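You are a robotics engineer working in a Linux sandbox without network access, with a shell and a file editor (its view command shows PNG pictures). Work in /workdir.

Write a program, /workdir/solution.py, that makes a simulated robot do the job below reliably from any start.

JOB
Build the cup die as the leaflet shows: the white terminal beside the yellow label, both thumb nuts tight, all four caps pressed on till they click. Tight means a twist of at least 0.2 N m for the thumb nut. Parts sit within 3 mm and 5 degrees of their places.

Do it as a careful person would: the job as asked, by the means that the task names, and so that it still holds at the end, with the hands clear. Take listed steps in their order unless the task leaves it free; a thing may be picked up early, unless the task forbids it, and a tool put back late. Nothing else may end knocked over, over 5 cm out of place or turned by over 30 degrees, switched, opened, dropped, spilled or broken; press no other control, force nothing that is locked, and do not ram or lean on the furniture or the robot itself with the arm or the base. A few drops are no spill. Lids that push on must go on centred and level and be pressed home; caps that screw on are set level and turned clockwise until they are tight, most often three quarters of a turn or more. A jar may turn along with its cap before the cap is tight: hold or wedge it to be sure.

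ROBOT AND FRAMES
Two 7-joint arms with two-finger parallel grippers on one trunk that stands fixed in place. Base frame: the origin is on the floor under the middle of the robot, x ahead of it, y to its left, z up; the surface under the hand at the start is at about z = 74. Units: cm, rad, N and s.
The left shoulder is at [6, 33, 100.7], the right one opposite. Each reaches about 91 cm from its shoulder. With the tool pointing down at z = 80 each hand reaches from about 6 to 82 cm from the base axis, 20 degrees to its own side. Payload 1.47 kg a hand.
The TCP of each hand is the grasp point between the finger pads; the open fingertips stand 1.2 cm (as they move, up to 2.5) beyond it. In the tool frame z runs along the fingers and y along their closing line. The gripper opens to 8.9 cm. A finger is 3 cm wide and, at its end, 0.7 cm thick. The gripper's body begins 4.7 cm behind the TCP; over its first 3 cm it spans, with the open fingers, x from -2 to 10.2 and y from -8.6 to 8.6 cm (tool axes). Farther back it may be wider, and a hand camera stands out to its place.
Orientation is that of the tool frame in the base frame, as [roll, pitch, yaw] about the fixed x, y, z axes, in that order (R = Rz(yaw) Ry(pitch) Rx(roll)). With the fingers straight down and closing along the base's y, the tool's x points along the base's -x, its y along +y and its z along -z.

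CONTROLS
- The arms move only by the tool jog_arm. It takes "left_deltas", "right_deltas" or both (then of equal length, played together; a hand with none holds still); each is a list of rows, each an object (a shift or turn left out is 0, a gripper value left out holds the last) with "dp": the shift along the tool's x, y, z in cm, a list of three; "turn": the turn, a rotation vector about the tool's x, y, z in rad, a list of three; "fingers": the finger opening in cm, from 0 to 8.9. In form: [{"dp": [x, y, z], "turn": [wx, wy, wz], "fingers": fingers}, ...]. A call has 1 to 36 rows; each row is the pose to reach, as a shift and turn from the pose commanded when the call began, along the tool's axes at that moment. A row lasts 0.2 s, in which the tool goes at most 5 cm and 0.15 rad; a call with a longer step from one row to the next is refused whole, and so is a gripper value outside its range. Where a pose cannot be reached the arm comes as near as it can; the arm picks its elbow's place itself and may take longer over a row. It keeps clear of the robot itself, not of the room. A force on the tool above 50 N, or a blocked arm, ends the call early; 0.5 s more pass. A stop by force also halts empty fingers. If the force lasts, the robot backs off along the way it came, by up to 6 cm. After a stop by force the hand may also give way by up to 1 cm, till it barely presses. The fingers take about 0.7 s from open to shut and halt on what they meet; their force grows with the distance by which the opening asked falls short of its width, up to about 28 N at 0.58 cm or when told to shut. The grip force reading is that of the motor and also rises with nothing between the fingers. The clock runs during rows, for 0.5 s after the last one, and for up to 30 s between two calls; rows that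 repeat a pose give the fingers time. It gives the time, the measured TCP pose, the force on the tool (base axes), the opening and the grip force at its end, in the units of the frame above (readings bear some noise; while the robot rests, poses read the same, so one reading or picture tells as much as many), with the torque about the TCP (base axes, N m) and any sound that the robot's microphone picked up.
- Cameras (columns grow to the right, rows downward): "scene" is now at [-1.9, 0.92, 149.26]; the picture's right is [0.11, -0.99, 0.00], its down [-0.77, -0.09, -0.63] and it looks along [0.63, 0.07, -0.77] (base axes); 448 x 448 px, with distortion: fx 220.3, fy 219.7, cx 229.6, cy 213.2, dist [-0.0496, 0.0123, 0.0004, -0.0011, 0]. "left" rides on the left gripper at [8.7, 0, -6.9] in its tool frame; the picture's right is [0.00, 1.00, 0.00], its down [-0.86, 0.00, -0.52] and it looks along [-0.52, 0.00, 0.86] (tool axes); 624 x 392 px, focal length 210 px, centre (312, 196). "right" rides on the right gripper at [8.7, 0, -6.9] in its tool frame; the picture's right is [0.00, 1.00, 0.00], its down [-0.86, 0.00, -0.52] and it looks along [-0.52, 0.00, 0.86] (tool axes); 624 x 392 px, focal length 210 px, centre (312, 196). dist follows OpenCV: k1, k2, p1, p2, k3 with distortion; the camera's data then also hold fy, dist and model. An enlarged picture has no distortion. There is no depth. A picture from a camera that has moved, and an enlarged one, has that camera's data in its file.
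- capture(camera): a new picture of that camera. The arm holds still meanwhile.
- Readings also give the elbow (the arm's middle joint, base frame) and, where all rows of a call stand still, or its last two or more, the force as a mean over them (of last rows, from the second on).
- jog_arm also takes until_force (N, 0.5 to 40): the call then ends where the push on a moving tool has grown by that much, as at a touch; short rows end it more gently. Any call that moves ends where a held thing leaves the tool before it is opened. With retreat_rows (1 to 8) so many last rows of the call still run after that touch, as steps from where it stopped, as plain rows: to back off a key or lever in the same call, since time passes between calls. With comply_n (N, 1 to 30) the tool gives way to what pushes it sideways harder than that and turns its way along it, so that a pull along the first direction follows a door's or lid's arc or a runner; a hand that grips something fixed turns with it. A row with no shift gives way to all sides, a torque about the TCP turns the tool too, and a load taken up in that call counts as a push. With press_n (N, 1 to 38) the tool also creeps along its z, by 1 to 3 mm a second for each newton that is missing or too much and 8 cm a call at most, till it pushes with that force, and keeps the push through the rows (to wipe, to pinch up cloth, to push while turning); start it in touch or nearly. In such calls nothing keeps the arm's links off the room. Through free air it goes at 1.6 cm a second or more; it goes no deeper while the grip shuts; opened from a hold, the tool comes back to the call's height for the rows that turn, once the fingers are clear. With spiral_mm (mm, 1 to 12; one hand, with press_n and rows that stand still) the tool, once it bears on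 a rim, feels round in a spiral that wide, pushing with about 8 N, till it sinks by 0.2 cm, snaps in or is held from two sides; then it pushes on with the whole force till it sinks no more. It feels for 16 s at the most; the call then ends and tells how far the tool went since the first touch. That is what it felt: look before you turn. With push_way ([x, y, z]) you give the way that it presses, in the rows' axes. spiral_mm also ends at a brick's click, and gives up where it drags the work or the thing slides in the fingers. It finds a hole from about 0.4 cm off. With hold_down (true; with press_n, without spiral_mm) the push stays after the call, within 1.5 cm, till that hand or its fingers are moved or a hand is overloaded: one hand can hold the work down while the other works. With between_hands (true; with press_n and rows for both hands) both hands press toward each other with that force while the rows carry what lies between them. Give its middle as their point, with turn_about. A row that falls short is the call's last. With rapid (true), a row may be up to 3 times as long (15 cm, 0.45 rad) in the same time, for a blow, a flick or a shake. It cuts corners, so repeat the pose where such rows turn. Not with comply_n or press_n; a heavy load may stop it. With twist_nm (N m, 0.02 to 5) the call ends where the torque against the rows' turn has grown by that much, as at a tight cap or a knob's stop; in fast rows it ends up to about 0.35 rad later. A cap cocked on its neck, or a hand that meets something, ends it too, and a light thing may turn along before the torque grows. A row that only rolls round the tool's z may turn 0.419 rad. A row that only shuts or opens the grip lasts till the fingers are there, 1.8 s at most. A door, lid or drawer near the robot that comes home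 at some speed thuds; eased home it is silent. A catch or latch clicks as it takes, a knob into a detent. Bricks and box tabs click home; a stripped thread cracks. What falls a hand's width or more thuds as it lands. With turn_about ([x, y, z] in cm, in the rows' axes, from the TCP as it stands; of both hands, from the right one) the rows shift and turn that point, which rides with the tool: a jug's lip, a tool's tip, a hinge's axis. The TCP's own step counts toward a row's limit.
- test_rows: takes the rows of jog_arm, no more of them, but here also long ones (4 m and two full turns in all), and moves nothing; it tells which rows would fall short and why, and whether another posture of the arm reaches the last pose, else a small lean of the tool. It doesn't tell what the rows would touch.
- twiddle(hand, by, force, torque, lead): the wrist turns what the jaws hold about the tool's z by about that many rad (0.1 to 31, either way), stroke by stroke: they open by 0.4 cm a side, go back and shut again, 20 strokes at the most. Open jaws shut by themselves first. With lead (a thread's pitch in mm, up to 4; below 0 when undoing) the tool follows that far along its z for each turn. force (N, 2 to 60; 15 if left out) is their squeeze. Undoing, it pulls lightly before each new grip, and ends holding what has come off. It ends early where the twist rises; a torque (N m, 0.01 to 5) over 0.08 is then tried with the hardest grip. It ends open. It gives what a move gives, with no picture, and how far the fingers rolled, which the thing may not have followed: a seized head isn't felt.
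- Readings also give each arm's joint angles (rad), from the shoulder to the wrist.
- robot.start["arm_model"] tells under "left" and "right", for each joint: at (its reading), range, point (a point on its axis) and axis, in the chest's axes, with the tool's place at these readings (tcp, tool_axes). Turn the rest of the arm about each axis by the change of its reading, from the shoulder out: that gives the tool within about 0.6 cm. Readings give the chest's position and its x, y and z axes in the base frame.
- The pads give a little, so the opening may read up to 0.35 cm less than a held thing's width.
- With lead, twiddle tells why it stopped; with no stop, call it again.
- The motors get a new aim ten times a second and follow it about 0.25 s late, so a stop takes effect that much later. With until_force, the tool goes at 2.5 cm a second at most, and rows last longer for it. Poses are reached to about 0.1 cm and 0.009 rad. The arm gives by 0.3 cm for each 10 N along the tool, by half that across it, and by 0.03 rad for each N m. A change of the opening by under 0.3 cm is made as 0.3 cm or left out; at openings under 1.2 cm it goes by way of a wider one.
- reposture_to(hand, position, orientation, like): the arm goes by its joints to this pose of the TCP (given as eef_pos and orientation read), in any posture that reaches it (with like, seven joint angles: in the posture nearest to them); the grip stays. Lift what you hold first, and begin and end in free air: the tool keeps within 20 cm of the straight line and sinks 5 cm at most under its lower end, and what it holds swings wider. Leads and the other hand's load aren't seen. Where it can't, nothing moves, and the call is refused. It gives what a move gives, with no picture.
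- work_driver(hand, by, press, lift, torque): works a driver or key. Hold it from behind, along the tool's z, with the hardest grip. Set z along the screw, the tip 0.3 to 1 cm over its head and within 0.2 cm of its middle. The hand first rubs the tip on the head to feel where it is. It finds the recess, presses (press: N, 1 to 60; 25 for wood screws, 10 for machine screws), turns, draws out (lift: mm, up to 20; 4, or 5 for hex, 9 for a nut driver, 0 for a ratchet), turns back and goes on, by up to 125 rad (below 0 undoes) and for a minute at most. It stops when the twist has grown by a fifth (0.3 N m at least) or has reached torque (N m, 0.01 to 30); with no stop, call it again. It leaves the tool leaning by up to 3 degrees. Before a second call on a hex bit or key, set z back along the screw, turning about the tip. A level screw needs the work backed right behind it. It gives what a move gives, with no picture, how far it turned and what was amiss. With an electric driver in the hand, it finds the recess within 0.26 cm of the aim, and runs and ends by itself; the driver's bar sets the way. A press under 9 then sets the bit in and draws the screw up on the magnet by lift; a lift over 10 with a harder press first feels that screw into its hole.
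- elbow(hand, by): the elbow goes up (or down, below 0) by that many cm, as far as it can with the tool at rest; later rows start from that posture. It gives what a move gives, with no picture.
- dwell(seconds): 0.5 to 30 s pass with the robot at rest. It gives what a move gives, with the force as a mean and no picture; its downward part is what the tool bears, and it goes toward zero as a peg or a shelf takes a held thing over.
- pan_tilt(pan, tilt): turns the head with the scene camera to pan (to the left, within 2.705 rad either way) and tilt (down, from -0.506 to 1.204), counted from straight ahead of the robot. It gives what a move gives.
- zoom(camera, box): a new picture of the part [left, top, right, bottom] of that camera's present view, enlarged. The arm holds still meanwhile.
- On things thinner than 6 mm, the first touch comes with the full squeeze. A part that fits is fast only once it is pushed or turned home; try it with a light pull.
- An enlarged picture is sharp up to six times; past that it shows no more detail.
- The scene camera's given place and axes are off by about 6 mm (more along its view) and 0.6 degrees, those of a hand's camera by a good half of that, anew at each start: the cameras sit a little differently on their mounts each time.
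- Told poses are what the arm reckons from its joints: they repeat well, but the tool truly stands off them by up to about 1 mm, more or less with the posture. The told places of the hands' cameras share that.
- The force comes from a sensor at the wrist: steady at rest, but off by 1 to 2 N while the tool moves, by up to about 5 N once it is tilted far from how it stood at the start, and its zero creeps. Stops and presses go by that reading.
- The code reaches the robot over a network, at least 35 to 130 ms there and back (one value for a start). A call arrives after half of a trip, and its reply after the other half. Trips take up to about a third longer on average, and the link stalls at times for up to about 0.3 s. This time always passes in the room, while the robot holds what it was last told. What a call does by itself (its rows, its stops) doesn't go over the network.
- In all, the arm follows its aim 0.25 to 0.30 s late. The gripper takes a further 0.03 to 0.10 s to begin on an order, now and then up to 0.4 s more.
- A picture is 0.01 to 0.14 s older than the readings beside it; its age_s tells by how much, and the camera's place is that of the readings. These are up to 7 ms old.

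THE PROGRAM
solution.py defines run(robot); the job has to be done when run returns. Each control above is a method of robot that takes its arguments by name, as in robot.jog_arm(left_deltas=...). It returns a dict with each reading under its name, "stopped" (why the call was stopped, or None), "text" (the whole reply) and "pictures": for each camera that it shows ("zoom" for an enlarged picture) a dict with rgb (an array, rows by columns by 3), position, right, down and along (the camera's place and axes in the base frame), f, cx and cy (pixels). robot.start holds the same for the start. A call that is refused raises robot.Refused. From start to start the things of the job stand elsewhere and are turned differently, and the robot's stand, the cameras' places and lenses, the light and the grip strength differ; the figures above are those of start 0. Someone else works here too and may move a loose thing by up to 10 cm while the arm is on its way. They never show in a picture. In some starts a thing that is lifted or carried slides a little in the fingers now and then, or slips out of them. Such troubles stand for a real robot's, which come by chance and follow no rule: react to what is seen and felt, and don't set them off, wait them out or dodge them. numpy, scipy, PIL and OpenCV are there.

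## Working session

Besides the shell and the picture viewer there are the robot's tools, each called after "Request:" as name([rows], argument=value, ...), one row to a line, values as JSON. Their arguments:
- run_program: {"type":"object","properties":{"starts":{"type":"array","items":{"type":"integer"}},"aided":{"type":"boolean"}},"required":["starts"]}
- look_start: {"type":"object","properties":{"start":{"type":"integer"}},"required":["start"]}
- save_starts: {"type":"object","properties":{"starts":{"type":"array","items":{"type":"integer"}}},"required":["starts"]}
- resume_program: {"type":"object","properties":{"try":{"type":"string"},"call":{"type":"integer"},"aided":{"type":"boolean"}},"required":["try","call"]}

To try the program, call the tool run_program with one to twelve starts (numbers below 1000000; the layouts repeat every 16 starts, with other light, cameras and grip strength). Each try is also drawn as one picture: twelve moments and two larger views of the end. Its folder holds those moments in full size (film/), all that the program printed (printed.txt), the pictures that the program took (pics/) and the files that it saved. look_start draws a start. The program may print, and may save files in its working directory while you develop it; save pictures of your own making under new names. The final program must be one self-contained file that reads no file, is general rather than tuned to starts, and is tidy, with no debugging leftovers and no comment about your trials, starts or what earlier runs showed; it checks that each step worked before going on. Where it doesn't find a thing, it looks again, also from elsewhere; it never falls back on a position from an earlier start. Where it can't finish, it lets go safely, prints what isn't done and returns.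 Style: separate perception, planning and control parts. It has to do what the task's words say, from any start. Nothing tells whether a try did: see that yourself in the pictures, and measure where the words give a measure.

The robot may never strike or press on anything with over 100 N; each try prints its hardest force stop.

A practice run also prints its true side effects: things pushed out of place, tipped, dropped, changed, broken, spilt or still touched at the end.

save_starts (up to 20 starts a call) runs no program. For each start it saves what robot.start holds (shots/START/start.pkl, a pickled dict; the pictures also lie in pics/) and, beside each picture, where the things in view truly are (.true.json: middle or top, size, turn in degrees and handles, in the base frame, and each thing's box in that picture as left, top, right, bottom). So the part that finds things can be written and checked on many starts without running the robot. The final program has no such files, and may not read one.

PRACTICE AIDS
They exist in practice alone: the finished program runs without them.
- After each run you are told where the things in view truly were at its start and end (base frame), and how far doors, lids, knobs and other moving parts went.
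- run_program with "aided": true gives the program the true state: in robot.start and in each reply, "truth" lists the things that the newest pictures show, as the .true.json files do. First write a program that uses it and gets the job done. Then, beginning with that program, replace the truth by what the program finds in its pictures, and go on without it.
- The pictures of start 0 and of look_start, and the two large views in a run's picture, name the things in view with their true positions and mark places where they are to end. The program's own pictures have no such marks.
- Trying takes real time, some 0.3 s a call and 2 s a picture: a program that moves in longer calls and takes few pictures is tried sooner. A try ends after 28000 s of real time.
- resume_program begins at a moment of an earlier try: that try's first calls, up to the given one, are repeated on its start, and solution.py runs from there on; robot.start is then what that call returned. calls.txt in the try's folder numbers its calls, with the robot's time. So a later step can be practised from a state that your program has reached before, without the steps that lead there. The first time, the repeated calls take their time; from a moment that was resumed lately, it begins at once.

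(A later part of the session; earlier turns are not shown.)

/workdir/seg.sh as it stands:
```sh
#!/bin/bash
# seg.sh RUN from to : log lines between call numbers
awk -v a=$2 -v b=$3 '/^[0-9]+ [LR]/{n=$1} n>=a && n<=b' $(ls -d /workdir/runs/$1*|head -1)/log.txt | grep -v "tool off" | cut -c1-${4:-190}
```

```bash
cd /workdir && cat src/i_job.py
```

```text
class Arms:
    """Both arms. One of them works at a time, while the other waits at its own side."""

    OPEN = 8.9

    def __init__(self, robot):
        self.world = World()
        self.hands = [Hand(robot, side) for side in ("left", "right")]

    def nearest_hand(self, point):
        """The hand that is over a point, else the one that gets there more easily."""
        def cost(hand):
            if not hand.parked and norm((origin(hand.tool) - point)[:2]) < 10:
                return 0
            return norm((hand.arm.shoulder - point)[:2]) + 10 * hand.parked

        return min(self.hands, key=cost)

    def park(self, hand):
        """Takes a hand up and out to its own side."""
        if hand.parked:
            return
        side, height = np.sign(hand.arm.shoulder[1]), self.world.table + 30
        if origin(hand.tool)[2] < height - 6 and hand.twisted:
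            hand.feel(raised(hand.tool, 10), 15, 0.5)
            hand.follow(plan_rise(hand, height - 4))
        elif origin(hand.tool)[2] < height - 6:
            heading = lean_and_heading(hand.tool)[1]
            reach = origin(hand.tool) - hand.arm.shoulder
            spot = hand.arm.shoulder + reach * min(1, 55 / norm(reach[:2]))
            hand.move(plan_route(hand, self.world, tool_pose((*spot[:2], height - 4), heading), 9, 4.5))
        goal = tool_pose((30, 52 * side, height), -140 * DEG * side)
        try:
            hand.reposture(goal)
        except Mishap:
            hand.move(plan_route(hand, self.world, goal, 9, 4.5))
            hand.reposture(goal)
        hand.parked = True

    def travel(self, hand, goal, fingers=None, low=False):
        """Takes a hand to a pose, with the other one out of its way. A load is carried low and slowly."""
        for other in sorted(self.hands, key=lambda other: other is hand):
            if other is not hand or hand.twisted:
                self.park(other)
        clearance, stride = (1.7, 2.2) if hand.held or (low and not hand.parked) else (9, 4.5)
        hand.move(plan_route(hand, self.world, goal, clearance, stride), fingers)

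    def look(self, hand, point, distance, span, heading=np.pi, tilt=20 * DEG):
        tool = plan_view(hand, self.world, point, distance, heading, tilt)
        if tool is None:
            raise Mishap("there is no place to look from")
        self.travel(hand, tool, None if hand.held else self.OPEN)
        return hand.picture(point, span)


class Scout(Arms):
    """Takes the cameras where they are needed, and keeps what is known of the table up to date."""

    # Looks that cover half of the table (x, |y|, tilt), and looks all round a place (turn, tilt, distance).
    TILES = [(27, 14, 15), (39, 14, 15), (58, 14, 20), (76, 14, 38), (76, 40, 38), (58, 40, 20), (36, 40, 15)]
    ROUND = [(-125, -5, 31), (-65, 30, 28), (0, 10, 32), (65, 35, 25), (125, -5, 31)]

    def __init__(self, robot):
        super().__init__(robot)
        self.sweeps = 0

    def tour(self, looks):
        """The pictures of as many of the looks as the hands can get to."""
        views = []
        for look in looks:
            try:
                views.append(self.look(*look))
            except Mishap as mishap:
                print(f"looking: {mishap}")
        if len(views) < len(looks) / 2:
            raise Mishap("the cameras can't be brought to see enough")
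        return views

    def sweep(self):
        """Pictures of the whole table, each time from another side."""
        heading, self.sweeps = np.pi + 0.7 * np.sin(2 * self.sweeps), self.sweeps + 1
        return self.tour([(hand, np.array([x, y * np.sign(hand.arm.shoulder[1]), self.world.table + 1]), 38, 42,
                           heading, tilt * DEG) for hand in self.hands for x, y, tilt in self.TILES])

    def look_round(self, hand, point, span):
        """Pictures of a place from all sides."""
        toward, side = np.arctan2(*(hand.arm.shoulder - point)[1::-1]), np.sign(hand.arm.shoulder[1])
        return self.tour([(hand, point, distance + 0.3 * (span - 38), span, toward + side * turn * DEG, tilt * DEG)
                          for turn, tilt, distance in self.ROUND])

    def calibrate_camera(self, hand):
        base = self.world.base
        views = self.look_round(hand, base.centre, 38)
        calibrate(hand.lens, base, views, 0.9)
        if calibrate(hand.lens, base, views, 0.15) < 0.6:
            raise Mishap("the pictures of the die base don't agree")

    def survey(self):
        """Finds the die base, calibrates both cameras on it, and finds the parts."""
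        self.world = world = World()
        for hand in self.hands:
            hand.reset_lens(world.table)
        views = self.sweep()
        for view in sorted(views, key=lambda view: norm(origin(view.frame)[:2] - (65, 0))):
            world.base = world.base or world.search(BASE, [view])
        if world.base is None:
            raise Mishap("the die base wasn't found")
        world.base.pose = pose(origin(world.base.pose), turn_of(world.base.pose)[2] * Z)
        for hand in reversed(self.hands):
            self.calibrate_camera(hand)
        if not world.search_furniture(views):
            raise Mishap("the tray or the leaflet wasn't found")
        for kind in world.missing():
            world.search(kind, views, tumbled=kind is SPRING)
        if world.missing():
            self.restock(self.sweep())

    def scrutinise(self, thing):
        """Looks closely at a part from all sides, to tell how it lies; gives whether it is there at all."""
        world, kind, middle = self.world, thing.kind, thing.centre
        views = self.look_round(self.nearest_hand(middle), middle, 8 + 3.5 * kind.shape.radius)
        world.things.remove(thing)
        found = world.search(kind, views, middle, tumbled=True, hints=[thing.pose], least=world.LIKELY)
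        if found:
            found.vetted = edge_share(kind.shape, found.pose[None], views, 0.07, world.screens(found))[0] > world.PROVEN
            if not found.vetted:
                world.things.remove(found)
        return bool(found and found.vetted)

    def restock(self, views, middle=None, step=None):
        """Looks for the parts that aren't accounted for, lying in any way; gives whether all of them are now."""
        world = self.world
        world.review(views)
        world.phantoms.clear()
        for kind in world.missing():
            hints = [world.seat(step)] if step and step.kind is kind else []
            for _ in range(3):
                thing = world.search(kind, views, middle, tumbled=True, hints=hints, least=world.LIKELY)
                if thing is None or self.scrutinise(thing):
                    break
                world.phantoms.append(thing)
        world.phantoms.clear()
        return not world.missing()

    def take_stock(self, point, step=None):
        """Brings what is known up to date: around a point, and all over the table if a part is still missing."""
        point = np.r_[np.clip(point[:2], *(World.AREA + [[12], [-6]])), self.world.table + 2]
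        if not self.restock(self.look_round(self.nearest_hand(point), point, 58), point, step):
            self.restock(self.sweep())

    def sight_held(self, hand, view):
        hand.held.pose = hand.tool @ hand.hold
        seen = self.world.sight_held(hand.held, view) if hand.loaded else None
        if seen is None:
            raise Mishap(f"the {hand.held.kind.name} isn't in the fingers as it was")
        return seen

    def check_hold(self, hand, view):
        """Follows how the held thing has slid in the fingers; gives by how much."""
        seen = self.sight_held(hand, view)
        before, after = (apply(frame, hand.held.kind.shape.points) for frame in (hand.hold, seen))
        slide = norm(np.cross(after - before, unit(before - origin(CAMERA_MOUNT)))).max()
        if slide > 0.1:
            hand.hold, hand.held.pose = seen, hand.tool @ seen
        return slide

    def sight_part(self, step, slack):
        """Looks for a step's part on the die, from where the hand is, and from the sides unless it is within
        `slack` of home. Gives its pose or None, and its height over its seat."""
        world, shape, views = self.world, step.kind.shape, []
        middle, span = place(world.seat(step), shape.centre), 8 + 5 * shape.radius
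        hand = self.nearest_hand(middle)
        for turn in (0, 1, -1):
            if not turn and norm((origin(hand.tool) - middle)[:2]) < 3 + shape.radius:
                top = origin(world.seat(step))[2] + max(step.depth, shape.high[2])
                rise = top + 2 - place(hand.tool, fingertip(hand.width) * Z)[2]
                hand.shift(raised(hand.tool, max(rise, 0)))
                views.append(hand.picture(middle, span))
            else:
                views.append(self.look(hand, middle, 20 + shape.radius, span, np.pi + turn, 10 * DEG))
            world.sight_die(views, without=step.part)
            frame = world.sight_part(step, views)
            gap = np.inf if frame is None else origin(frame)[2] - origin(world.seat(step))[2]
            if gap < slack:
                break
        return frame, gap

    def inspect(self, step, slack):
        """Checks that a step's part is on the die, within `slack` of home; else takes note of where it is."""
        world, part = self.world, step.part
        frame, gap = self.sight_part(step, slack)
        if gap < slack:
            part.pose = raised(world.seat(step), gap * (gap > HOME))
            return frame
        step.part, part.loose = None, True
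        if frame is None:
            world.things.remove(part)
        else:
            part.pose = frame
        raise Mishap("it isn't home")


class Job(Scout):
    """The whole job: a survey, then the leaflet's steps one by one, each of them checked."""

    ATTEMPTS = 12

    def __init__(self, robot):
        super().__init__(robot)
        self.steps = leaflet()
        self.focus = None       # where a part was last handled

    # ---- taking parts ----

    def approach(self, pick):
        """Brings the open fingers just over a thing, looking at it on the way. Gives the pose at which they will
        grasp it, or None if it doesn't lie quite as it was thought to."""
        hand, thing = pick.hand, pick.thing
        kind, believed, grasp = thing.kind, thing.pose, inverse(thing.pose) @ pick.tool
        way = unit(Z - pick.tool[2, 1] * pick.tool[:3, 1])      # upward between the fingers
        top = np.max((apply(thing.pose, kind.shape.points) - place(pick.tool, fingertip(kind.width) * Z)) @ way)
        for height, opening in ((top + 4, self.OPEN), (top + 0.5, pick.opening)):
            above = pose(height * way) @ thing.pose @ grasp
            if opening == self.OPEN:
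                self.travel(hand, above, opening)
            else:
                hand.move(straight(hand.tool, above, 1.5), opening)
            view = hand.picture(thing.centre, 4 + 3.5 * kind.shape.radius)
            if self.world.refine(thing, [view]) < (0.5 if thing.vetted else 0.8):
                thing.pose = believed
                if not self.scrutinise(thing):
                    raise Mishap(f"the {kind.name} isn't where it was")
                return None
            if norm(thing.centre - place(believed, kind.shape.centre)) > 0.7:
                return None
        hand.shift(pose((top + 0.4) * way) @ thing.pose @ grasp)
        return thing.pose @ grasp

    def choose(self, step):
        """The plan for taking a part for this step, or else for taking a thing that lies in its way."""
        kind, world, seat = step.kind, self.world, self.world.seat(step)
        if not world.loose(kind):
            raise Mishap(f"no {kind.name} was found")
        thing = min(world.loose(kind), key=lambda thing: norm(thing.centre - origin(seat)))
        pick = plan_pick(self.hands, world, thing, seat, step.depth + 2.5)
        pick = pick or plan_clearing(self.hands, world, thing, seat)
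        self.focus = thing.centre
        if pick is None or len(world.misses) > 3:
            world.misses.clear()
            self.drag(thing)
            raise Mishap(f"the {kind.name} lay where it couldn't be grasped")
        return pick

    def take(self, pick):
        """Takes hold of a thing; gives False if a new plan is needed for that."""
        hand, thing, kind, world = pick.hand, pick.thing, pick.thing.kind, self.world
        world.misses.append(pick.tool)
        tool = self.approach(pick)
        if tool is None:
            world.misses.pop()
            return False
        if hand.feel(tool, 5, 0.5) > 0.4:
            raise Mishap(f"the fingers met something on their way down to the {kind.name}")
        hand.grip(0)
        hand.held, hand.hold = thing, centred(inverse(hand.tool) @ thing.pose, kind)
        if not hand.loaded:
            hand.held = None
            hand.grip(min(max(hand.width, kind.width) + 1.4, self.OPEN))
            raise Mishap(f"the fingers didn't close on the {kind.name}")
        view = hand.picture_held()
        hand.hold = inverse(hand.tool) @ fit(thing, [view], UNMOVED, world.screens(thing), hand.tool[:3, :3])
        self.sight_held(hand, view)
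        world.misses.clear()
        return True

    def reach(self, thing, point, width, height, leans=(0,)):
        """Brings a hand that high over a point of a thing; gives the hand and its pose with the fingertips there."""
        hand, tool = plan_reach(self.hands, self.world.relief(thing), point, width, leans)
        if hand is None:
            raise Mishap(f"the {thing.kind.name} is out of reach")
        room = headroom(self.world.relief(), hand.tool[None], probes(0), 0.5)[0]
        if room < 1:
            hand.shift(raised(hand.tool, 1 - room))
        hand.grip(width and width + 1.2)
        self.travel(hand, raised(tool, height), low=not thing.loose)
        return hand, tool

    def drag(self, thing):
        """Draws a part into the open, with the shut fingertips on top of it. It has to be looked for afterwards."""
        top, shift = plan_drag(self.world, thing)
        point, self.focus = top + 0.04 * thing.kind.width * shift - 0.3 * Z, thing.centre + shift / 2
        try:
            hand, tool = self.reach(thing, point, 0, 2.5, np.array([0, 15, 30]) * DEG)
        finally:
            self.world.things.remove(thing)
        hand.feel(tool, 3)
        hand.follow(straight(hand.tool, pose(shift) @ hand.tool, 0.3), press_n=5 if thing.kind.round else 12,
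                    push_way=hand.down)
        hand.resync()

    def let_go(self, hand):
        thing = hand.held
        thing.pose, thing.vetted, hand.held = hand.tool @ hand.hold, False, None
        self.focus = thing.centre
        hand.grip(thing.kind.width + 0.8)

    def set_down(self, hand, step):
        """Sets the held part down on a free place, from which it can be taken anew."""
        thing, goal = hand.held, plan_rest(self.hands, hand, self.world, self.world.seat(step))
        if goal is None:
            raise Mishap("there is no place to set the part down")
        self.travel(hand, raised(goal @ inverse(hand.hold), 2))
        room = headroom(self.world.relief(thing), hand.tool[None], probes(hand.width), 0.25)[0]
        hand.feel(raised(hand.tool, -min(room - 0.15, 3.5)), 4)
        if not hand.loaded:
            raise Mishap(f"the {thing.kind.name} has slipped")
        self.let_go(hand)
        thing.pose = self.world.settled(thing)
        thing.face_up()

    def fetch(self, step):
        """Gets a part into a hand, held so that it can go straight to its place."""
        for _ in range(6):
            pick = self.choose(step)
            if self.take(pick):
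                if pick.direct:
                    return pick.hand
                self.set_down(pick.hand, step)
        raise Mishap(f"no good hold on the {step.kind.name}")

    # ---- putting parts in ----

    def line_up(self, hand, step):
        """Brings the held part just over its way in; gives the pose at which it will be home."""
        kind, world = step.kind, self.world
        for _ in range(3):
            goal, _ = plan_put(hand, world, world.seat(step) @ symmetries(kind), step.depth + 2.5)
            if goal is None:
                break
            turn = inverse(world.seat(step)) @ goal
            self.travel(hand, plan_hover(hand, step, goal))
            middle = place(hand.tool @ hand.hold, kind.shape.centre)
            view = hand.picture((middle + origin(goal) + step.depth * Z) / 2, 9 + 5 * kind.shape.radius)
            if self.check_hold(hand, view) > 0.6:
                continue
            if not world.sight_die([view]):
                raise Mishap("the die isn't where it was")
            goal = world.sight_seat(step, view) @ turn
            for _ in range(3):
                hand.shift(goal @ pose((step.depth + 0.4) * Z) @ inverse(hand.hold))
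                if self.check_hold(hand, hand.picture_held()) < 0.15:
                    return goal
        raise Mishap(f"the {kind.name} can't be lined up")

    def lower(self, hand, step, goal):
        """Lowers the part by feel, jiggling it past whatever it catches on; gives how far short it ends."""
        kind, idle, gap, stalls = step.kind, hand.wrench, np.inf, 0
        for _ in range(14):
            hand.feel(goal @ pose((step.rest - 0.35) * Z) @ inverse(hand.hold), 3, 0.2 if kind.round else 0.12)
            if not hand.loaded:
                raise Mishap(f"the {kind.name} has slipped")
            before, gap = gap, place(inverse(goal) @ hand.tool, origin(hand.hold))[2]
            print("gap %.2f" % gap, hand.wrench - idle)
            stalls = stalls + 1 if gap > before - 0.1 else 0
            engaged = kind.round and gap < 0.7 * step.depth
            if gap < step.rest + 0.18 or stalls > 2:
                break
            if engaged and step.fit == "tight":
                hand.push(12, gap)
                break
            give = np.clip((hand.wrench - idle) * (0.05, 0.05, 0, 0, 0, 0.03), -0.1, 0.1)
            goal = moved(goal, origin(hand.tool), give)
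            if stalls and engaged:
                hand.push(4 + 6 * stalls, gap - step.rest)
            elif stalls < 2:
                hand.follow(jiggle(goal @ pose(gap * Z), 0.12 * (stalls + 1), kind) @ inverse(hand.hold))
            else:
                hand.spiral(10, 4)
        return gap

    def insert(self, hand, step):
        goal = self.line_up(hand, step)
        hand.clicked = False
        falls_home = step.kind.round and step.fit == "sliding"
        if self.lower(hand, step, goal) > (step.depth / 2 if falls_home else step.slack):
            raise Mishap(f"the {step.kind.name} doesn't go in")
        step.part, step.clicked = hand.held, hand.clicked
        self.let_go(hand)

    def tighten(self, step, frame):
        """Screws a nut down till it has withstood the full twist twice running."""
        kind = step.kind
        hand, tool = self.reach(step.part, place(frame, kind.levels[0] * Z), kind.width, 1.8)
        if hand.feel(tool, 5) > 0.4:
            raise Mishap("the fingers met something on their way down to the nut")
        firm = []
        for _ in range(7):
            firm.append(hand.twiddle(6.3, torque=0.3) if any(firm) else hand.twiddle(15.7, lead=10 * PITCH, torque=0.3))
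            if firm[-2:] == [True, True]:
                return
        nut, nut.loose, step.part = step.part, True, None
        self.scrutinise(nut)
        raise Mishap("it doesn't get tight")

    def press(self, step, frame):
        """Presses a part home with the shut fingertips: a cap till it clicks, a plug till it is down."""
        top = np.r_[origin(frame)[:2], origin(self.world.seat(step))[2] + step.kind.shape.high[2]]
        hand, tool = self.reach(step.part, top, 0, step.depth + 0.5)
        hand.clicked = False
        for force in (28, 46):
            hand.push(force, hand.feel(raised(tool, -0.5), 3, 0.2))
            gap = origin(hand.reckoned())[2] - origin(tool)[2]
            print("pressed", gap, hand.clicked)
            if hand.clicked or (step.fit == "tight" and gap < 0.15):
                step.clicked = hand.clicked
                return
        if step.fit == "snapped":
            raise Mishap("it didn't click")

    # ---- the job as a whole ----

    def unload(self, step):
        """After a mishap the hand comes up, and what it still holds is set down."""
        for hand in self.hands:
            if not hand.parked:
                hand.resync()
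                hand.feel(raised(hand.tool, 1), 15, 0.5)
            if hand.loaded:
                self.set_down(hand, step)
            elif hand.held:
                part, hand.held = hand.held, None
                part.pose = hand.tool @ hand.hold
                self.focus = part.centre
                if norm(origin(inverse(self.world.seat(step)) @ part.pose)[:2]) < 1:
                    step.part, part.loose = part, False
                else:
                    self.world.things.remove(part)

    def recover(self, step):
        self.unload(step)
        self.take_stock(self.focus, step)

    def do(self, step):
        self.focus = origin(self.world.seat(step))
        step.part = step.part or self.world.seated(step)
        if step.part is None:
            self.insert(self.fetch(step), step)
        step.part.loose = False
        frame = self.inspect(step, step.slack)
        if step.fit != "sliding" and not step.clicked:
            (self.tighten if step.fit == "screwed" else self.press)(step, frame)
            self.inspect(step, HOME)
        step.done = True

    def persist(self, name, action, remedy=None):
        """Tries an action again and again; gives whether it worked in the end."""
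        for attempt in range(self.ATTEMPTS):
            try:
                if attempt and remedy:
                    remedy()
                action()
                return True
            except Mishap as mishap:
                print(f"{name}: {mishap}")
        return False

    def clear(self):
        """Puts down whatever is still held, and takes both hands away."""
        for hand in self.hands:
            if hand.loaded:
                hand.feel(raised(hand.tool, self.world.table - origin(hand.tool)[2]), 4, 0.5)
                self.let_go(hand)
            hand.held = None
            self.park(hand)

    def build(self):
        if self.persist("survey", self.survey):
            for step in self.steps:
                if not self.persist(step.name, lambda: self.do(step), lambda: self.recover(step)):
                    self.persist("letting go", lambda: self.unload(step))
                    break
        self.persist("clearing", self.clear)
        missing = [step.name for step in self.steps if not step.done]
        print("Not done: " + ", ".join(missing) if missing else "The cup die is built.")


def run(robot):
    Job(robot).build()
```

```bash
cd /workdir && cat src/h_hand.py && ./seg.sh 027_start68 415 470 | head -120
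```

```text
# ======================================================================================
# Control
# ======================================================================================


class Mishap(Exception):
    """Something went wrong that a new attempt may mend."""


class Hand:
    """One arm with its gripper and camera."""

    GIVE = 0.05     # cm by which the arm yields to an upward push of 1 N
    SLANT = 0.35    # and the share of that by which it yields outward

    def __init__(self, robot, side):
        start = robot.start
        self.robot, self.side, self.reply = robot, side, start
        self.arm = Arm(start["arm_model"][side], pose_from_axes(start["chest position"], start["chest axes"]))
        self.lens = Lens()
        self.first_view = View(start["pictures"][side], self.lens, self.width)
        self.bias = np.zeros(3)         # from the told TCP to that which goes with the camera's told place
        self.tool = self.reckoned()     # the pose that was last commanded
        self.held = self.hold = None    # the thing in the fingers, and its pose in the tool's frame
        self.clicked = False            # whether a click was heard since this was last reset
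        self.parked = False

    def call(self, control, **arguments):
        try:
            return getattr(self.robot, control)(**arguments)
        except self.robot.Refused as refusal:
            raise Mishap(f"the robot refused a call ({refusal})") from refusal

    def read(self, name):
        return self.reply[f"{self.side}_{name}"]

    @property
    def width(self):
        return float(np.clip(self.read("gripper_width"), 0, 8.9))

    @property
    def joints(self):
        return self.read("joint angles")

    @property
    def wrench(self):
        return np.r_[self.read("force"), self.read("moment")]

    @property
    def down(self):
        """The way down, in the tool's axes."""
        return (-self.tool[2, :3]).tolist()

    @property
    def loaded(self):
        """Whether the fingers still stand as far apart as the held thing is wide."""
        return self.held is not None and abs(self.width - self.held.kind.width + 0.1) < 0.35

    @property
    def twisted(self):
        """Whether the wrist has flipped over from the posture that the plans count on."""
        return np.any(np.abs(wrap(self.joints - self.arm.solve(self.tool)[0][0]))[4:6] > (1.9, 1.0))

    def reckoned(self):
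        return pose(self.read("eef_pos") + self.bias, Rotation.from_euler("xyz", self.read("orientation")).as_rotvec())

    def resync(self):
        """Takes the pose at which the tool has stopped as the commanded one."""
        now = self.reckoned()
        self.tool = now if norm(turn_of(now @ inverse(self.tool))) > 0.015 else pose(origin(now), turn_of(self.tool))

    def follow(self, path, fingers=None, **options):
        """Moves through the poses, one a row, and sets the fingers in the last rows; gives whether it got there."""
        chunks = np.array_split(path, (len(path) + 35) // 36)
        for chunk in chunks:
            steps = inverse(self.tool) @ chunk
            rows = [{"dp": shift.tolist(), "turn": turn.tolist()} for shift, turn in zip(origin(steps), turn_of(steps))]
            if fingers is not None and chunk is chunks[-1]:
                rows[-7:] = [dict(row, fingers=float(fingers)) for row in rows[-7:]]
            self.reply = self.call("jog_arm", **{f"{self.side}_deltas": rows}, **options)
            self.clicked |= any(sound in str(self.reply.get("heard")) for sound in ("snap", "click"))
            self.tool = chunk[-1]
            if self.reply["stopped"]:
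                self.resync()
                return False
        return True

    def move(self, path, fingers=None):
        """Moves through free air and comes to rest."""
        goal, self.parked = path[-1], False
        for _ in range(2):
            if not self.follow(np.r_[path, [goal]], fingers):
                break
            miss = inverse(goal) @ self.reckoned()
            if norm(origin(miss)) < 0.3 and norm(turn_of(miss)) < 0.03:
                return
            self.resync()
            path = straight(self.tool, goal, 1.5)
        raise Mishap(f"the {self.side} hand didn't get to its goal ({self.reply['stopped'] or 'it fell short'})")

    def shift(self, goal, stride=1.5):
        self.move(straight(self.tool, goal, stride))

    def feel(self, goal, force, stride=0.3):
        """Moves slowly toward a pose till the push has grown by `force`; gives how far short it stopped."""
        self.follow(straight(self.tool, goal, stride), until_force=force)
        self.resync()
        return float(norm(origin(goal) - origin(self.tool)))

    def grip(self, opening):
        self.follow(self.tool[None], opening)

    def push(self, force, travel):
        """Pushes straight down, keeping side forces off, till the push or the way is that great or something
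        clicks; then takes the push off."""
        idle, start = self.wrench[:3], origin(self.reckoned())[2]
        slant = self.SLANT * unit((self.arm.shoulder - origin(self.tool)) * (1, 1, 0))
        for _ in range(16):
            load, left = self.wrench[:3] - idle, origin(self.reckoned())[2] - start + travel
            if self.clicked or load[2] > force or left < 0.05:
                break
            down = np.clip(min((force + 1 - load[2]) * self.GIVE, left), 0.15, 0.45)
            shift = down * (slant * (load[2] > 2) - Z) + 0.03 * load * (1, 1, 0)
            if not self.follow(straight(self.tool, pose(shift) @ self.tool, 0.2)):
                break
        self.follow(straight(self.tool, pose(origin(self.reckoned()), turn_of(self.tool)), 0.5))

    def spiral(self, force, millimetres):
        """Feels round for a hole under the held thing, then pushes it in."""
        self.follow(np.repeat(self.tool[None], 10, 0), press_n=force, spiral_mm=millimetres, push_way=self.down)
        self.resync()

    def reposture(self, goal):
        """Goes by the joints to a pose in free air, with the elbow straight up."""
        angles = Rotation.from_matrix(goal[:3, :3]).as_euler("xyz")
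        self.reply = self.call("reposture_to", hand=self.side, position=origin(goal).tolist(),
                               orientation=angles.tolist(), like=self.arm.solve(goal)[0][0].tolist())
        self.tool = goal
        self.resync()

    def twiddle(self, angle, **options):
        """Turns what is between the fingers; gives whether it withstood the torque asked for."""
        self.reply = self.call("twiddle", hand=self.side, by=angle, **options)
        self.resync()
        return "torque asked" in str(self.reply["stopped"])

    def picture(self, point, span):
        """An enlarged picture, `span` cm wide around a point."""
        plain = self.first_view
        seen = place(inverse(self.tool @ CAMERA_MOUNT @ self.lens.error), point)
        scale = plain.focal / max(seen[2], 1)
        half = plain.size / 2 * np.clip(span * scale / plain.size[0], 1 / 6, 1)
        middle = np.clip(plain.middle + scale * seen[:2], half, plain.size - half)
        reply = self.call("zoom", camera=self.side, box=np.r_[middle - half, middle + half].tolist())
        view = View(reply["pictures"]["zoom"], self.lens, self.width)
        self.tool, self.bias = view.tool, origin(view.tool) - self.read("eef_pos")
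        if self.held:
            self.held.pose = self.tool @ self.hold
        return view

    def picture_held(self):
        shape = self.held.kind.shape
        return self.picture(place(self.tool @ self.hold, shape.centre), 5 + 5 * shape.radius)

    def reset_lens(self, table):
        """Forgets the camera's calibration, and takes its colour cast from the grey table in front of the robot."""
        view, self.lens.error = self.first_view, pose()
        pixels = view.project(grid(np.arange(26, 46), np.arange(-40, 41), [table]))[0]
        grey = np.median(view.rgb[view.lookup(pixels[view.holds(pixels)])], 0)
        self.lens.grey = grey / grey[1]


415 R 2r p[53.71 -9.34 86.78] F[-2.1 0.6 -1. ] w1.56
416 R 3r until_=3 p[53.71 -9.33 86.8 ] F[-1.3 0.2 -2. ] w1.56 STOP 3: touch
PRINT gap -0.37 [-1.3 0.5 -0.5 0.03 0.04 0. ]
417 R 1r f2.4 p[53.77 -9.34 86.86] F[-0.2 -0.4 0.3] w2.40
418 R 6r p[53.79 -9.33 92.54] F[0. -0.4 0. ] w2.40
   locate[sight_die] die share 0.78 d[0.01 0. -0. ] turn[-0. 0. 0.1]
   locate[sight_part] guide pillar share 0.88 d[-0.09 -0. -0.21] turn[0.3 -0.1 -0. ]
   part [-0.03 -0.08 -0.21]
=== left rubber spring (checkpoint 419, real 2443s)
   plan_pick right cost 1.0 direct True p[66.06 -18.38 79.76] head -165 tilt 0 hold [-0. -0. 4.46] 2.3s
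420 R 14r f8.9 p[66.11 -18.39 86.39] F[-0.2 -0.4 -0.1] w8.88
   refine rubber spring merit 0.98 at [65.93 -18.54 77.26] lean 0.4
422 R 5r f4.6 p[65.98 -18.39 82.59] F[-0.1 -0.3 -0.1] w4.56
   refine rubber spring merit 0.95 at [65.85 -18.57 77.16] lean 0.5
424 R 3r p[65.9 -18.57 82.44] F[0. -0.3 -0.1] w4.56
425 R 8r until_=5 p[65.93 -18.55 79.41] F[-0.2 -0.3 -0.2] w4.56
426 R 1r f0.0 p[65.93 -18.6 79.41] F[-0.1 -0.2 0. ] w3.08
   held 0.89 d[-0.04 -0. 0.03] turn[-0.2 1.3 -0. ]
   plan_put p[53.56 15.45 84.37] head -120 tilt -0 c1.1 0.1s
428 R 27r p[53.8 15.7 94.51] F[0. -0.5 -0.5] w3.08
   held 0.50 d[-0. 0.13 0.09] turn[0.1 -6.9 0. ]
   locate[sight_die] die share 0.64 d[0.05 0.08 -0. ] turn[-0. -0. -0.]
   locate[sight_seat] guide pillar share 0.85 d[-0.06 -0.08 -0. ] turn[-0.3 0.4 0. ]
430 R 4r p[53.53 15.45 94.05] F[-0.6 -2.3 12. ] w3.08
431 R 3r p[53.36 15.41 92.66] F[0.4 -1.4 9.6] w3.08
   held 0.54 d[0.01 0.02 0.02] turn[0.1 11.1 0. ]
433 R 4r p[53.72 15.95 92.23] F[3.6 3.7 0.5] w3.08
434 R 3r p[53.55 15.69 92.87] F[3.5 2.8 -0.7] w3.08
   held 0.51 d[0.01 -0. 0.19] turn[0.2 5.3 -0. ]
436 R 3r p[53.55 15.69 92.88] F[3.4 2.8 -0.6] w3.08 | right hand out of reach, approached as far as the arm can: row 2 (row 2: the arm is stretched; short by 0.5 cm and 0.087 rad)
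437 R 3r p[53.54 15.68 92.88] F[3.3 2.8 -0.3] w3.08 | right hand out of reach, approached as far as the arm can: row 2 (row 2: the arm is stretched; short by 0.4 cm and 0.105 rad)
=== MISHAP left rubber spring: the right hand didn't get to its goal (it fell short) (checkpoint 437, real 2510s)
PRINT left rubber spring: the right hand didn't get to its goal (it fell short)
438 R 4r until_=15 p[53.17 15.39 93.46] F[-0.2 -0.3 -0.4] w3.08 | right hand out of reach, approached as far as the arm can: row 4 (row 4: the arm is stretched; short by 0.3 cm and 0.0 rad)
   plan_put p[38.07 8.49 78.84] head -120 tilt -10 c4.0 1.7s
   plan_put p[37.96 8.3 78.98] head -120 tilt -5 c4.0 1.4s
   plan_put p[37.85 8.12 79.1 ] head -120 tilt -0 c4.0 1.9s
   plan_put p[38.17 8.67 78.92] head -120 tilt -15 c4.6 2.2s
   plan_put p[37.75 7.93 79.19] head -120 tilt 5 c4.6 1.4s
   plan_put p[38.27 8.85 78.96] head -120 tilt -20 c5.1 1.4s
   plan_put p[38.37 9.02 78.97] head -120 tilt -25 c5.7 1.4s
439 R 19r p[37.93 8.39 81.05] F[0. 0.1 -0.3] w3.08
440 R 13r until_=4 p[37.99 8.47 79.92] F[0. 0. 0.2] w3.08 STOP 7: touch
441 R 1r f4.0 p[37.99 8.47 79.92] F[-0.2 -0.1 0.1] w4.00
442 R 24r f8.9 p[30.48 8.46 102.91] F[-0.1 -0.3 0.1] w8.88
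444 R 14r f8.9 p[41.92 0.28 99.54] F[0.1 -0.3 -0.2] w8.88
446 R 14r f8.9 p[38.4 8.62 104.95] F[0.2 -0.1 0. ] w8.88
448 R 13r f8.9 p[31.69 9.6 97.17] F[0.1 0.1 -0.3] w8.88
450 R 13r f8.9 p[40.22 0.93 102.97] F[0. 0. 0.] w8.88
   locate[sight_die] die share 0.61 d[-0.19 -0.01 -0. ] turn[-0. 0. 0.]
   locate[sight_die] die share 0.62 d[-0.19 -0.01 -0. ] turn[-0. 0. 0.]
   review missing [] 18s
=== left rubber spring (checkpoint 451, real 2576s)
   plan_pick right cost 1.1 direct True p[38. 8.43 78.56] head -135 tilt 0 hold [0. 0. 4.46] 2.5s
452 R 20r f8.9 p[38.05 8.53 85.22] F[0. -0.2 -0.2] w8.88
   refine rubber spring merit 0.91 at [37.96 8.35 76.18] lean 0.8
454 R 5r f4.6 p[38. 8.38 81.48] F[0.1 0. 0.1] w4.56
   refine rubber spring merit 0.95 at [37.87 8.24 76. ] lean 0.6
456 R 3r p[37.98 8.39 81.28] F[0.2 0. 0. ] w4.56
457 R 8r until_=5 p[37.92 8.37 78.18] F[0.1 -0.1 0.1] w4.56
458 R 1r f0.0 p[37.92 8.38 78.21] F[0.2 -0.1 0.2] w3.20
   held 0.94 d[-0.1 0. 0.1] turn[0. 1.8 -0. ]
   plan_put p[53.42 15.49 84.34] head -120 tilt 0 c1.0 0.1s
460 R 18r p[53.63 15.53 94.54] F[0. -0.2 -0.2] w3.20
   held 0.88 d[-0.07 0.01 0.1 ] turn[0.1 0.5 0. ]
   locate[sight_die] die share 0.60 d[0.16 0.01 -0. ] turn[-0. -0. -0.1]
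   locate[sight_seat] guide pillar share 0.84 d[-0.03 -0.06 -0. ] turn[-0.6 0.3 0. ]
462 R 4r p[53.61 15.6 92.81] F[0. -0.3 -0.1] w3.20
   held 0.88 d[-0.07 0. 0.09] turn[0.1 0.5 0. ]
464 R 23r until_=3 p[53.61 15.5 88.33] F[0.2 -0.1 -0.3] w3.20
465 R 22r until_=3 p[53.6 15.45 84.03] F[-0.3 -0.3 0.5] w3.20
PRINT gap -0.36 [-0.3 0. 0.6 -0.02 -0.01 0. ]
466 R 1r f4.0 p[53.6 15.45 84.02] F[-0.1 0. 0. ] w4.00
467 R 8r p[53.62 15.56 92.35] F[-0.1 0. -0.1] w4.00
   locate[sight_die] die share 0.77 d[0.03 -0.02 -0. ] turn[-0. -0. 0.]
   locate[sight_part] rubber spring share 0.90 d[-0.02 -0.05 -0.33] turn[-0.1 0.2 0. ]
   part [0.05 -0.03 -0.33]
=== right rubber spring (checkpoint 468, real 2645s)
   plan_pick right cost 1.6 direct True p[79.46 -33.67 78.27] head -180 tilt 8 hold [-0.4 0. 4.43] 1.3s
469 R 23r f8.9 p[79.48 -33.6 84.93] F[0. 0. -0.3] w8.88
   refine rubber spring merit 0.98 at [79.55 -33.8 75.99] lean 0.1
```

```bash
cd /workdir && cat src/e_world.py
```

```text
class Relief:
    """Heights of the table and of the given things on it, seen from above."""

    CELL, CORNER, CELLS = 0.25, np.array([0, -90]), np.array([480, 720])

    def __init__(self, table, things):
        self.heights = np.full(self.CELLS, table, np.float32)
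        for thing in things:
            points = apply(thing.pose, thing.kind.shape.skin(self.CELL))
            np.maximum.at(self.heights, self.cells(points), points[:, 2].astype(np.float32))
        self.grown = {}

    def cells(self, points):
        index = np.clip(((points[..., :2] - self.CORNER) / self.CELL).astype(int), 0, self.CELLS - 1)
        return index[..., 0], index[..., 1]

    def under(self, points, margin=0.25):
        """The greatest height within `margin` of each point."""
        if margin not in self.grown:
            size = 2 * round(margin / self.CELL) + 1
            self.grown[margin] = cv2.dilate(self.heights, cv2.getStructuringElement(cv2.MORPH_ELLIPSE, (size, size)))
        return self.grown[margin][self.cells(points)]

    def buried(self, points):
        """The share of each row of points that lies within or under the things."""
        return np.mean(self.under(points, 0) > points[..., 2] + 0.4, -1)


class World:
    """What is known of the table and the things on it."""

    AREA = np.array([(17.0, -60), (90, 60)])
    NEAR = 18       # how far around a place a lost thing is looked for at first
    LIKELY = 0.3    # the merit from which a match is worth a closer look
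    SURE = 0.42     # and that from which it counts
    PROVEN = 0.62   # the share of a thing's outline that close views from all sides have to bear out

    def __init__(self):
        self.table = 74.0
        self.things = []
        self.base = None
        self.phantoms = []  # matches that a closer look didn't bear out
        self.misses = []    # tool poses at which a grasp has failed

    def others(self, *without):
        return [thing for thing in self.things if thing not in without]

    def screens(self, *without):
        return [thing for thing in self.others(*without) if thing.kind is not TRAY]

    def relief(self, *without):
        return Relief(self.table, self.others(*without))

    def all(self, kind):
        return [thing for thing in self.things if thing.kind is kind]

    def loose(self, kind):
        return [thing for thing in self.all(kind) if thing.loose]

    def built(self):
        """The base and the parts that are in their places on it."""
        return [self.base] + [thing for thing in self.things if thing.kind.levels and not thing.loose]

    def sight_die(self, views, without=None, reach=0):
        """Corrects the place of the die, which may slide on the tray as a whole; gives whether it was seen.
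        If it isn't clearly where it was, it is looked for within `reach`."""
        parts, shape, old = [thing for thing in self.built() if thing is not without], Shape(), self.base.pose
        for part in parts:
            shape.join(part.kind.shape, *origin(inverse(old) @ part.pose)[::2])
        die, screens = Thing(Kind("die", shape, "steel"), old), self.screens(*parts)
        spread = np.array([0.2, 0.2, 0.003, 0.0005, 0.0005, 0.01])
        frame, share = locate(die, views, spread, screens)
        if reach and share < self.PROVEN:
            shifts = np.arange(-reach, reach, 0.8)
            frames = moved(old, origin(old), grid(shifts, shifts, [0], [0], [0], np.arange(-0.5, 0.51, 0.1)))
            merits = [edge_share(shape, some, views, 0.4, stride=len(shape.points) // 80)
                      for some in np.array_split(frames, 40)]
            die.pose = frames[np.concatenate(merits).argmax()]
            frame, share = likelier((frame, share), locate(die, views, 2.5 * spread, screens))
        if share > self.SURE:
            change = np.r_[origin(frame) - origin(old), turn_of(frame @ inverse(old))] * (1, 1, 0, 0, 0, 1)
            for thing in self.built():
                thing.pose = moved(thing.pose, origin(old), change)
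        return share > self.SURE

    def surroundings(self, middle):
        return np.clip(middle[:2] + [[-self.NEAR], [self.NEAR]], *self.AREA)

    def spots(self, step, middle=None):
        """Free places at which a thing may rest; those around a point include the top of the die."""
        low, high = self.AREA if middle is None else self.surroundings(middle)
        spots = grid(np.arange(low[0], high[0], step), np.arange(low[1], high[1], step), [0.0])
        ground = self.all(TRAY) + ([] if middle is None else self.built())
        spots[:, 2] = Relief(self.table, ground).under(spots, 0)
        return spots[self.relief().under(spots, 0) < spots[:, 2] + 0.3]

    def airspace(self, middle):
        """Points in the free space around a place, as high as a fallen thing may reach."""
        corners = np.c_[self.surroundings(middle), (self.table, self.table + 14)]
        points = np.random.default_rng(0).uniform(*corners, (250000, 3))
        return points[points[:, 2] > self.relief().under(points, 0)]

    def settled(self, thing):
        """The pose in which a thing comes to rest where it is. A plate may lean on an edge."""
        shape, axis, relief = thing.kind.shape, thing.pose[:3, 2], self.relief(thing)
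        if thing.kind.round:
            angle = np.arccos(np.sign(axis[2])) if abs(axis[2]) > 0.7 else shape.lying
            level = np.cos(angle) * Z + np.sin(angle) * unit(axis * (1, 1, 0))
            points = apply(thing.pose, shape.points)
            flat = moved(thing.pose, points[points[:, 2].argmin()], np.r_[0, 0, 0, swing(axis, level)])
            return raised(flat, relief.under(thing.centre, 0) - apply(flat, shape.points)[:, 2].min())
        flat = pose(turn=swing(axis, Z)) @ thing.pose
        low, high = shape.boxes[0]
        sole = rotate(flat, grid(*(np.arange(low[i] + 0.1, high[i], 0.25) for i in range(2)), [0]))
        middle = place(thing.pose, high[2] * Z)
        heights = relief.under(middle + sole, 0)
        height, *slope = linprog([1, 0, 0], -np.c_[np.ones(len(sole)), sole[:, :2]], -heights, bounds=(None, None)).x
        leaning = pose(turn=swing(Z, unit(Z - (*slope, 0)))) @ pose(turn=turn_of(flat))
        return pose((*(middle - high[2] * leaning[:3, 2])[:2], height)) @ leaning

    def refine(self, thing, views):
        """Corrects the pose of a resting thing; gives the share of its outline that the views bear out."""
        kind, screens = thing.kind, self.screens(thing)
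        thing.pose, share = locate(thing, views, play(kind), screens)
        if kind.levels and not (kind is PILLAR and thing.pose[2, 2] > 0.7):
            rest = replace(thing, pose=self.settled(thing))
            if norm(rest.centre - thing.centre) < 1:
                frame = fit(rest, views, play(kind) * (1, 1, 0.05, 0.3, 0.3, 1), screens)
                other = edge_share(kind.shape, frame[None], views, 0.07, screens)[0]
                if other > share - 0.15:
                    thing.pose, share = frame, max(share, other)
        return share

    def taken(self, thing):
        """Whether the place of a thing is that of another one, lies mostly within others, or on the leaflet."""
        def clashes(other):
            gap = norm(other.centre - thing.centre)
            if other.kind is kind:
                return gap < 0.8 * max(kind.width, 2)
            return other.loose and other.kind.round and gap < 0.9

        kind = thing.kind
        buried = thing.loose and self.relief().buried(apply(thing.pose, kind.shape.paint)) > 0.6
        drawn = Relief(self.table, self.all(LEAFLET)).under(thing.centre, 0) > self.table + 0.1
        return buried or drawn or any(map(clashes, self.others(thing) + self.phantoms))

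    def best_match(self, kind, frames, views, least=SURE):
        """Refines the likeliest of the given poses; gives the thing if one of them is a match."""
        stride, tolerance = max(1, len(kind.shape.points) // 60), 0.25 if kind.round else 0.5
        merits = edge_share(kind.shape, frames, views, tolerance, self.screens(), stride)
        merits *= looks_right(kind, frames, views)
        best, best_merit = None, least
        for _ in range(6):
            if merits.max(initial=0) < 0.8 * best_merit:
                break
            thing = Thing(kind, frames[merits.argmax()], loose=bool(kind.levels))
            alike = norm(turn_of(frames @ inverse(thing.pose))) < 0.3
            merits[alike & (norm(origin(frames) - origin(thing.pose)) < 1)] = 0
            merit = self.refine(thing, views) * looks_right(kind, thing.pose[None], views)[0]
            if merit > best_merit and not self.taken(thing):
                best, best_merit = thing, merit
        return best

    def clues(self, kind, view):
        """Per pixel, how much it speaks for a lost thing: it has its colour, best where nothing known has that."""
        points = view.ground(self.table, 2)
        expected = view.tint(points, "steel")
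        for thing in sorted(self.things, key=lambda thing: thing.centre[2]):
            covered = ~view.clear(points, [thing])
            through_holes = expected[covered] * bool(thing.kind.shape.bores)
            expected[covered] = np.maximum(view.tint(points[covered], thing.kind.colour), through_holes)
        clues = view.tint(points, kind.colour) * (1 - 0.6 * expected) * view.clear(points, self.all(LEAFLET))
        return np.kron(clues.reshape((view.size[::-1] + 1) // 2), np.ones((2, 2)))

    def search(self, kind, views, middle=None, tumbled=False, hints=(), least=SURE):
        """Looks for one more thing of a kind, all over the table or around a point that all the views hold,
        and takes note of it if it is there."""
        thing = self.search_holders(views, middle) if kind is PILLAR else None
        if thing is None and (tumbled or kind is not PILLAR):
            spots = self.spots(0.4 if kind.round else 0.7, middle)
            if kind is BASE:
                spots += TRAY.shape.high[2] * Z
            frames = [suggest(kind, view, spots, attitudes(kind, tumbled)) for view in views]
            if middle is not None and tumbled:
                clues = {view: self.clues(kind, view) for view in views}
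                frames.append(rummage(kind, clues, self.airspace(middle), hints, self.screens(), self.relief()))
            thing = self.best_match(kind, np.concatenate(frames), views, least)
            if thing and hints and kind.round:
                thing = self.best_match(kind, np.array([thing.pose, thing.flipped]), views, least)
        if thing:
            thing.face_up()
            self.things.append(thing)
        return thing

    def search_holders(self, views, middle):
        """A pillar that stands in a holder and isn't known yet. Both mirror the tray, so their edges are faint."""
        if len(self.all(HOLDER)) < STOCK[PILLAR]:
            self.search(HOLDER, views, middle, least=self.LIKELY)
        for holder in self.all(HOLDER):
            pillar = Thing(PILLAR, holder.pose, loose=True)
            if not self.taken(pillar):
                pillar.pose, share = locate(pillar, views, (0.1, 0.1, 0.1, 0.015, 0.015, 0.01), self.screens())
                if share > 0.36:
                    return pillar
        return None

    def review(self, views):
        """Checks the known things that the views should show, and forgets those that have gone."""
        def in_sight(thing):
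            top = place(thing.pose, thing.kind.shape.high[2] * Z)[None]
            return any(view.holds(view.project(top)[0], 30) & view.clear(top, self.built()) for view in views)

        if any(view.holds(view.project(self.base.centre)[0]) for view in views):
            self.sight_die(views, reach=12)
        for thing in [thing for thing in self.things if (thing.loose or thing.kind is HOLDER) and in_sight(thing)]:
            kind, share = thing.kind, self.refine(thing, views)
            colour = colour_share(kind.colour, kind.shape.paint, thing.pose[None], views)[0]
            if share * (1 + colour) / 2 < (0.33 if kind.round else 0.52):
                self.things.remove(thing)

    def missing(self):
        return [kind for kind, count in STOCK.items() for _ in range(count - len(self.all(kind)))]

    def search_furniture(self, views):
        """Finds the tray under the base and the leaflet behind it; both stand square to the base."""
        self.table = origin(self.base.pose)[2] + BASE.shape.low[2] - TRAY.shape.high[2]
        ground = pose((*origin(self.base.pose)[:2], self.table), turn_of(self.base.pose)[2] * Z)
        easel = raised(spin(X, 60 * DEG) @ pose(-LEAFLET.shape.low[1] * Y), 0.4)
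        for kind, stance, depths in ((TRAY, pose(), (-12, 12)), (LEAFLET, easel, (10, 45))):
            frames = ground @ pose(grid(np.arange(-20, 21), np.arange(*depths, 0.7), [0])) @ stance
            thing = self.best_match(kind, frames, views)
            if thing is None:
                return False
            if kind is TRAY:
                thing.pose = pose((*origin(thing.pose)[:2], self.table), turn_of(thing.pose)[2] * Z)
            self.things.append(thing)
        return True

    def seat(self, step):
        return self.base.pose @ pose((step.x, 0, step.z))

    def seated(self, step):
        """A part that is taken for loose, but sits in this step's place; or None."""
        for thing in self.loose(step.kind):
            frames = inverse(self.seat(step)) @ thing.pose @ symmetries(step.kind)
            if norm(origin(frames[0])[:2]) < 0.4 and frames[0, 2, 3] < step.slack and norm(turn_of(frames)).min() < 0.2:
                return thing
        return None

    def sight_seat(self, step, view):
        """The seat of a step's part, in line with the thing that guides it in."""
        seat, lean = self.seat(step), 0.012 if step.guide.round else 0.0005
        guide = min((thing for thing in self.built() if thing.kind is step.guide),
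                    key=lambda thing: norm(origin(thing.pose) - origin(seat)))
        frame, share = locate(guide, [view], (0.1, 0.1, 0.003, lean, lean, 0.004), self.screens(guide))
        return frame @ inverse(guide.pose) @ seat if share > self.LIKELY else seat

    def sight_part(self, step, views):
        """The pose of a step's part on the die, anywhere between its way in and its seat; None if it isn't there."""
        kind, screens, lean = step.kind, self.screens(step.part), 0.01 if step.kind.round else 0.02
        gaps, aside = np.arange(0, step.depth + 0.3, 0.15), 0.06 * len(views)
        frames = raised(self.seat(step), gaps)
        merits = edge_share(kind.shape, frames, views, 0.15, screens) - 0.1 * (gaps > step.slack)
        findings = [locate(Thing(kind, frame), views, (aside, aside, 0.2, lean, lean, 0.01), screens)
                    for frame in frames[sorted({0, merits.argmax()})]]
        frame, share = likelier(*findings)
        return frame if share > 0.55 else None

    def sight_held(self, thing, view):
        """The pose in the tool's frame at which a held thing seems to be, or None."""
        across = view.tool[:3, 1]
        along = unit(np.cross(across, Z))
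        axes, screens = np.c_[along, across, np.cross(along, across)], self.screens(thing)
        frame, share = locate(thing, [view], SLID / 5, screens, axes)
        if share < 0.8:
            frame, share = likelier((frame, share), locate(thing, [view], SLID, screens, axes))
        return inverse(view.tool) @ fit(thing, [view], SUNK, screens, axes, frame) if share > self.SURE else None
```

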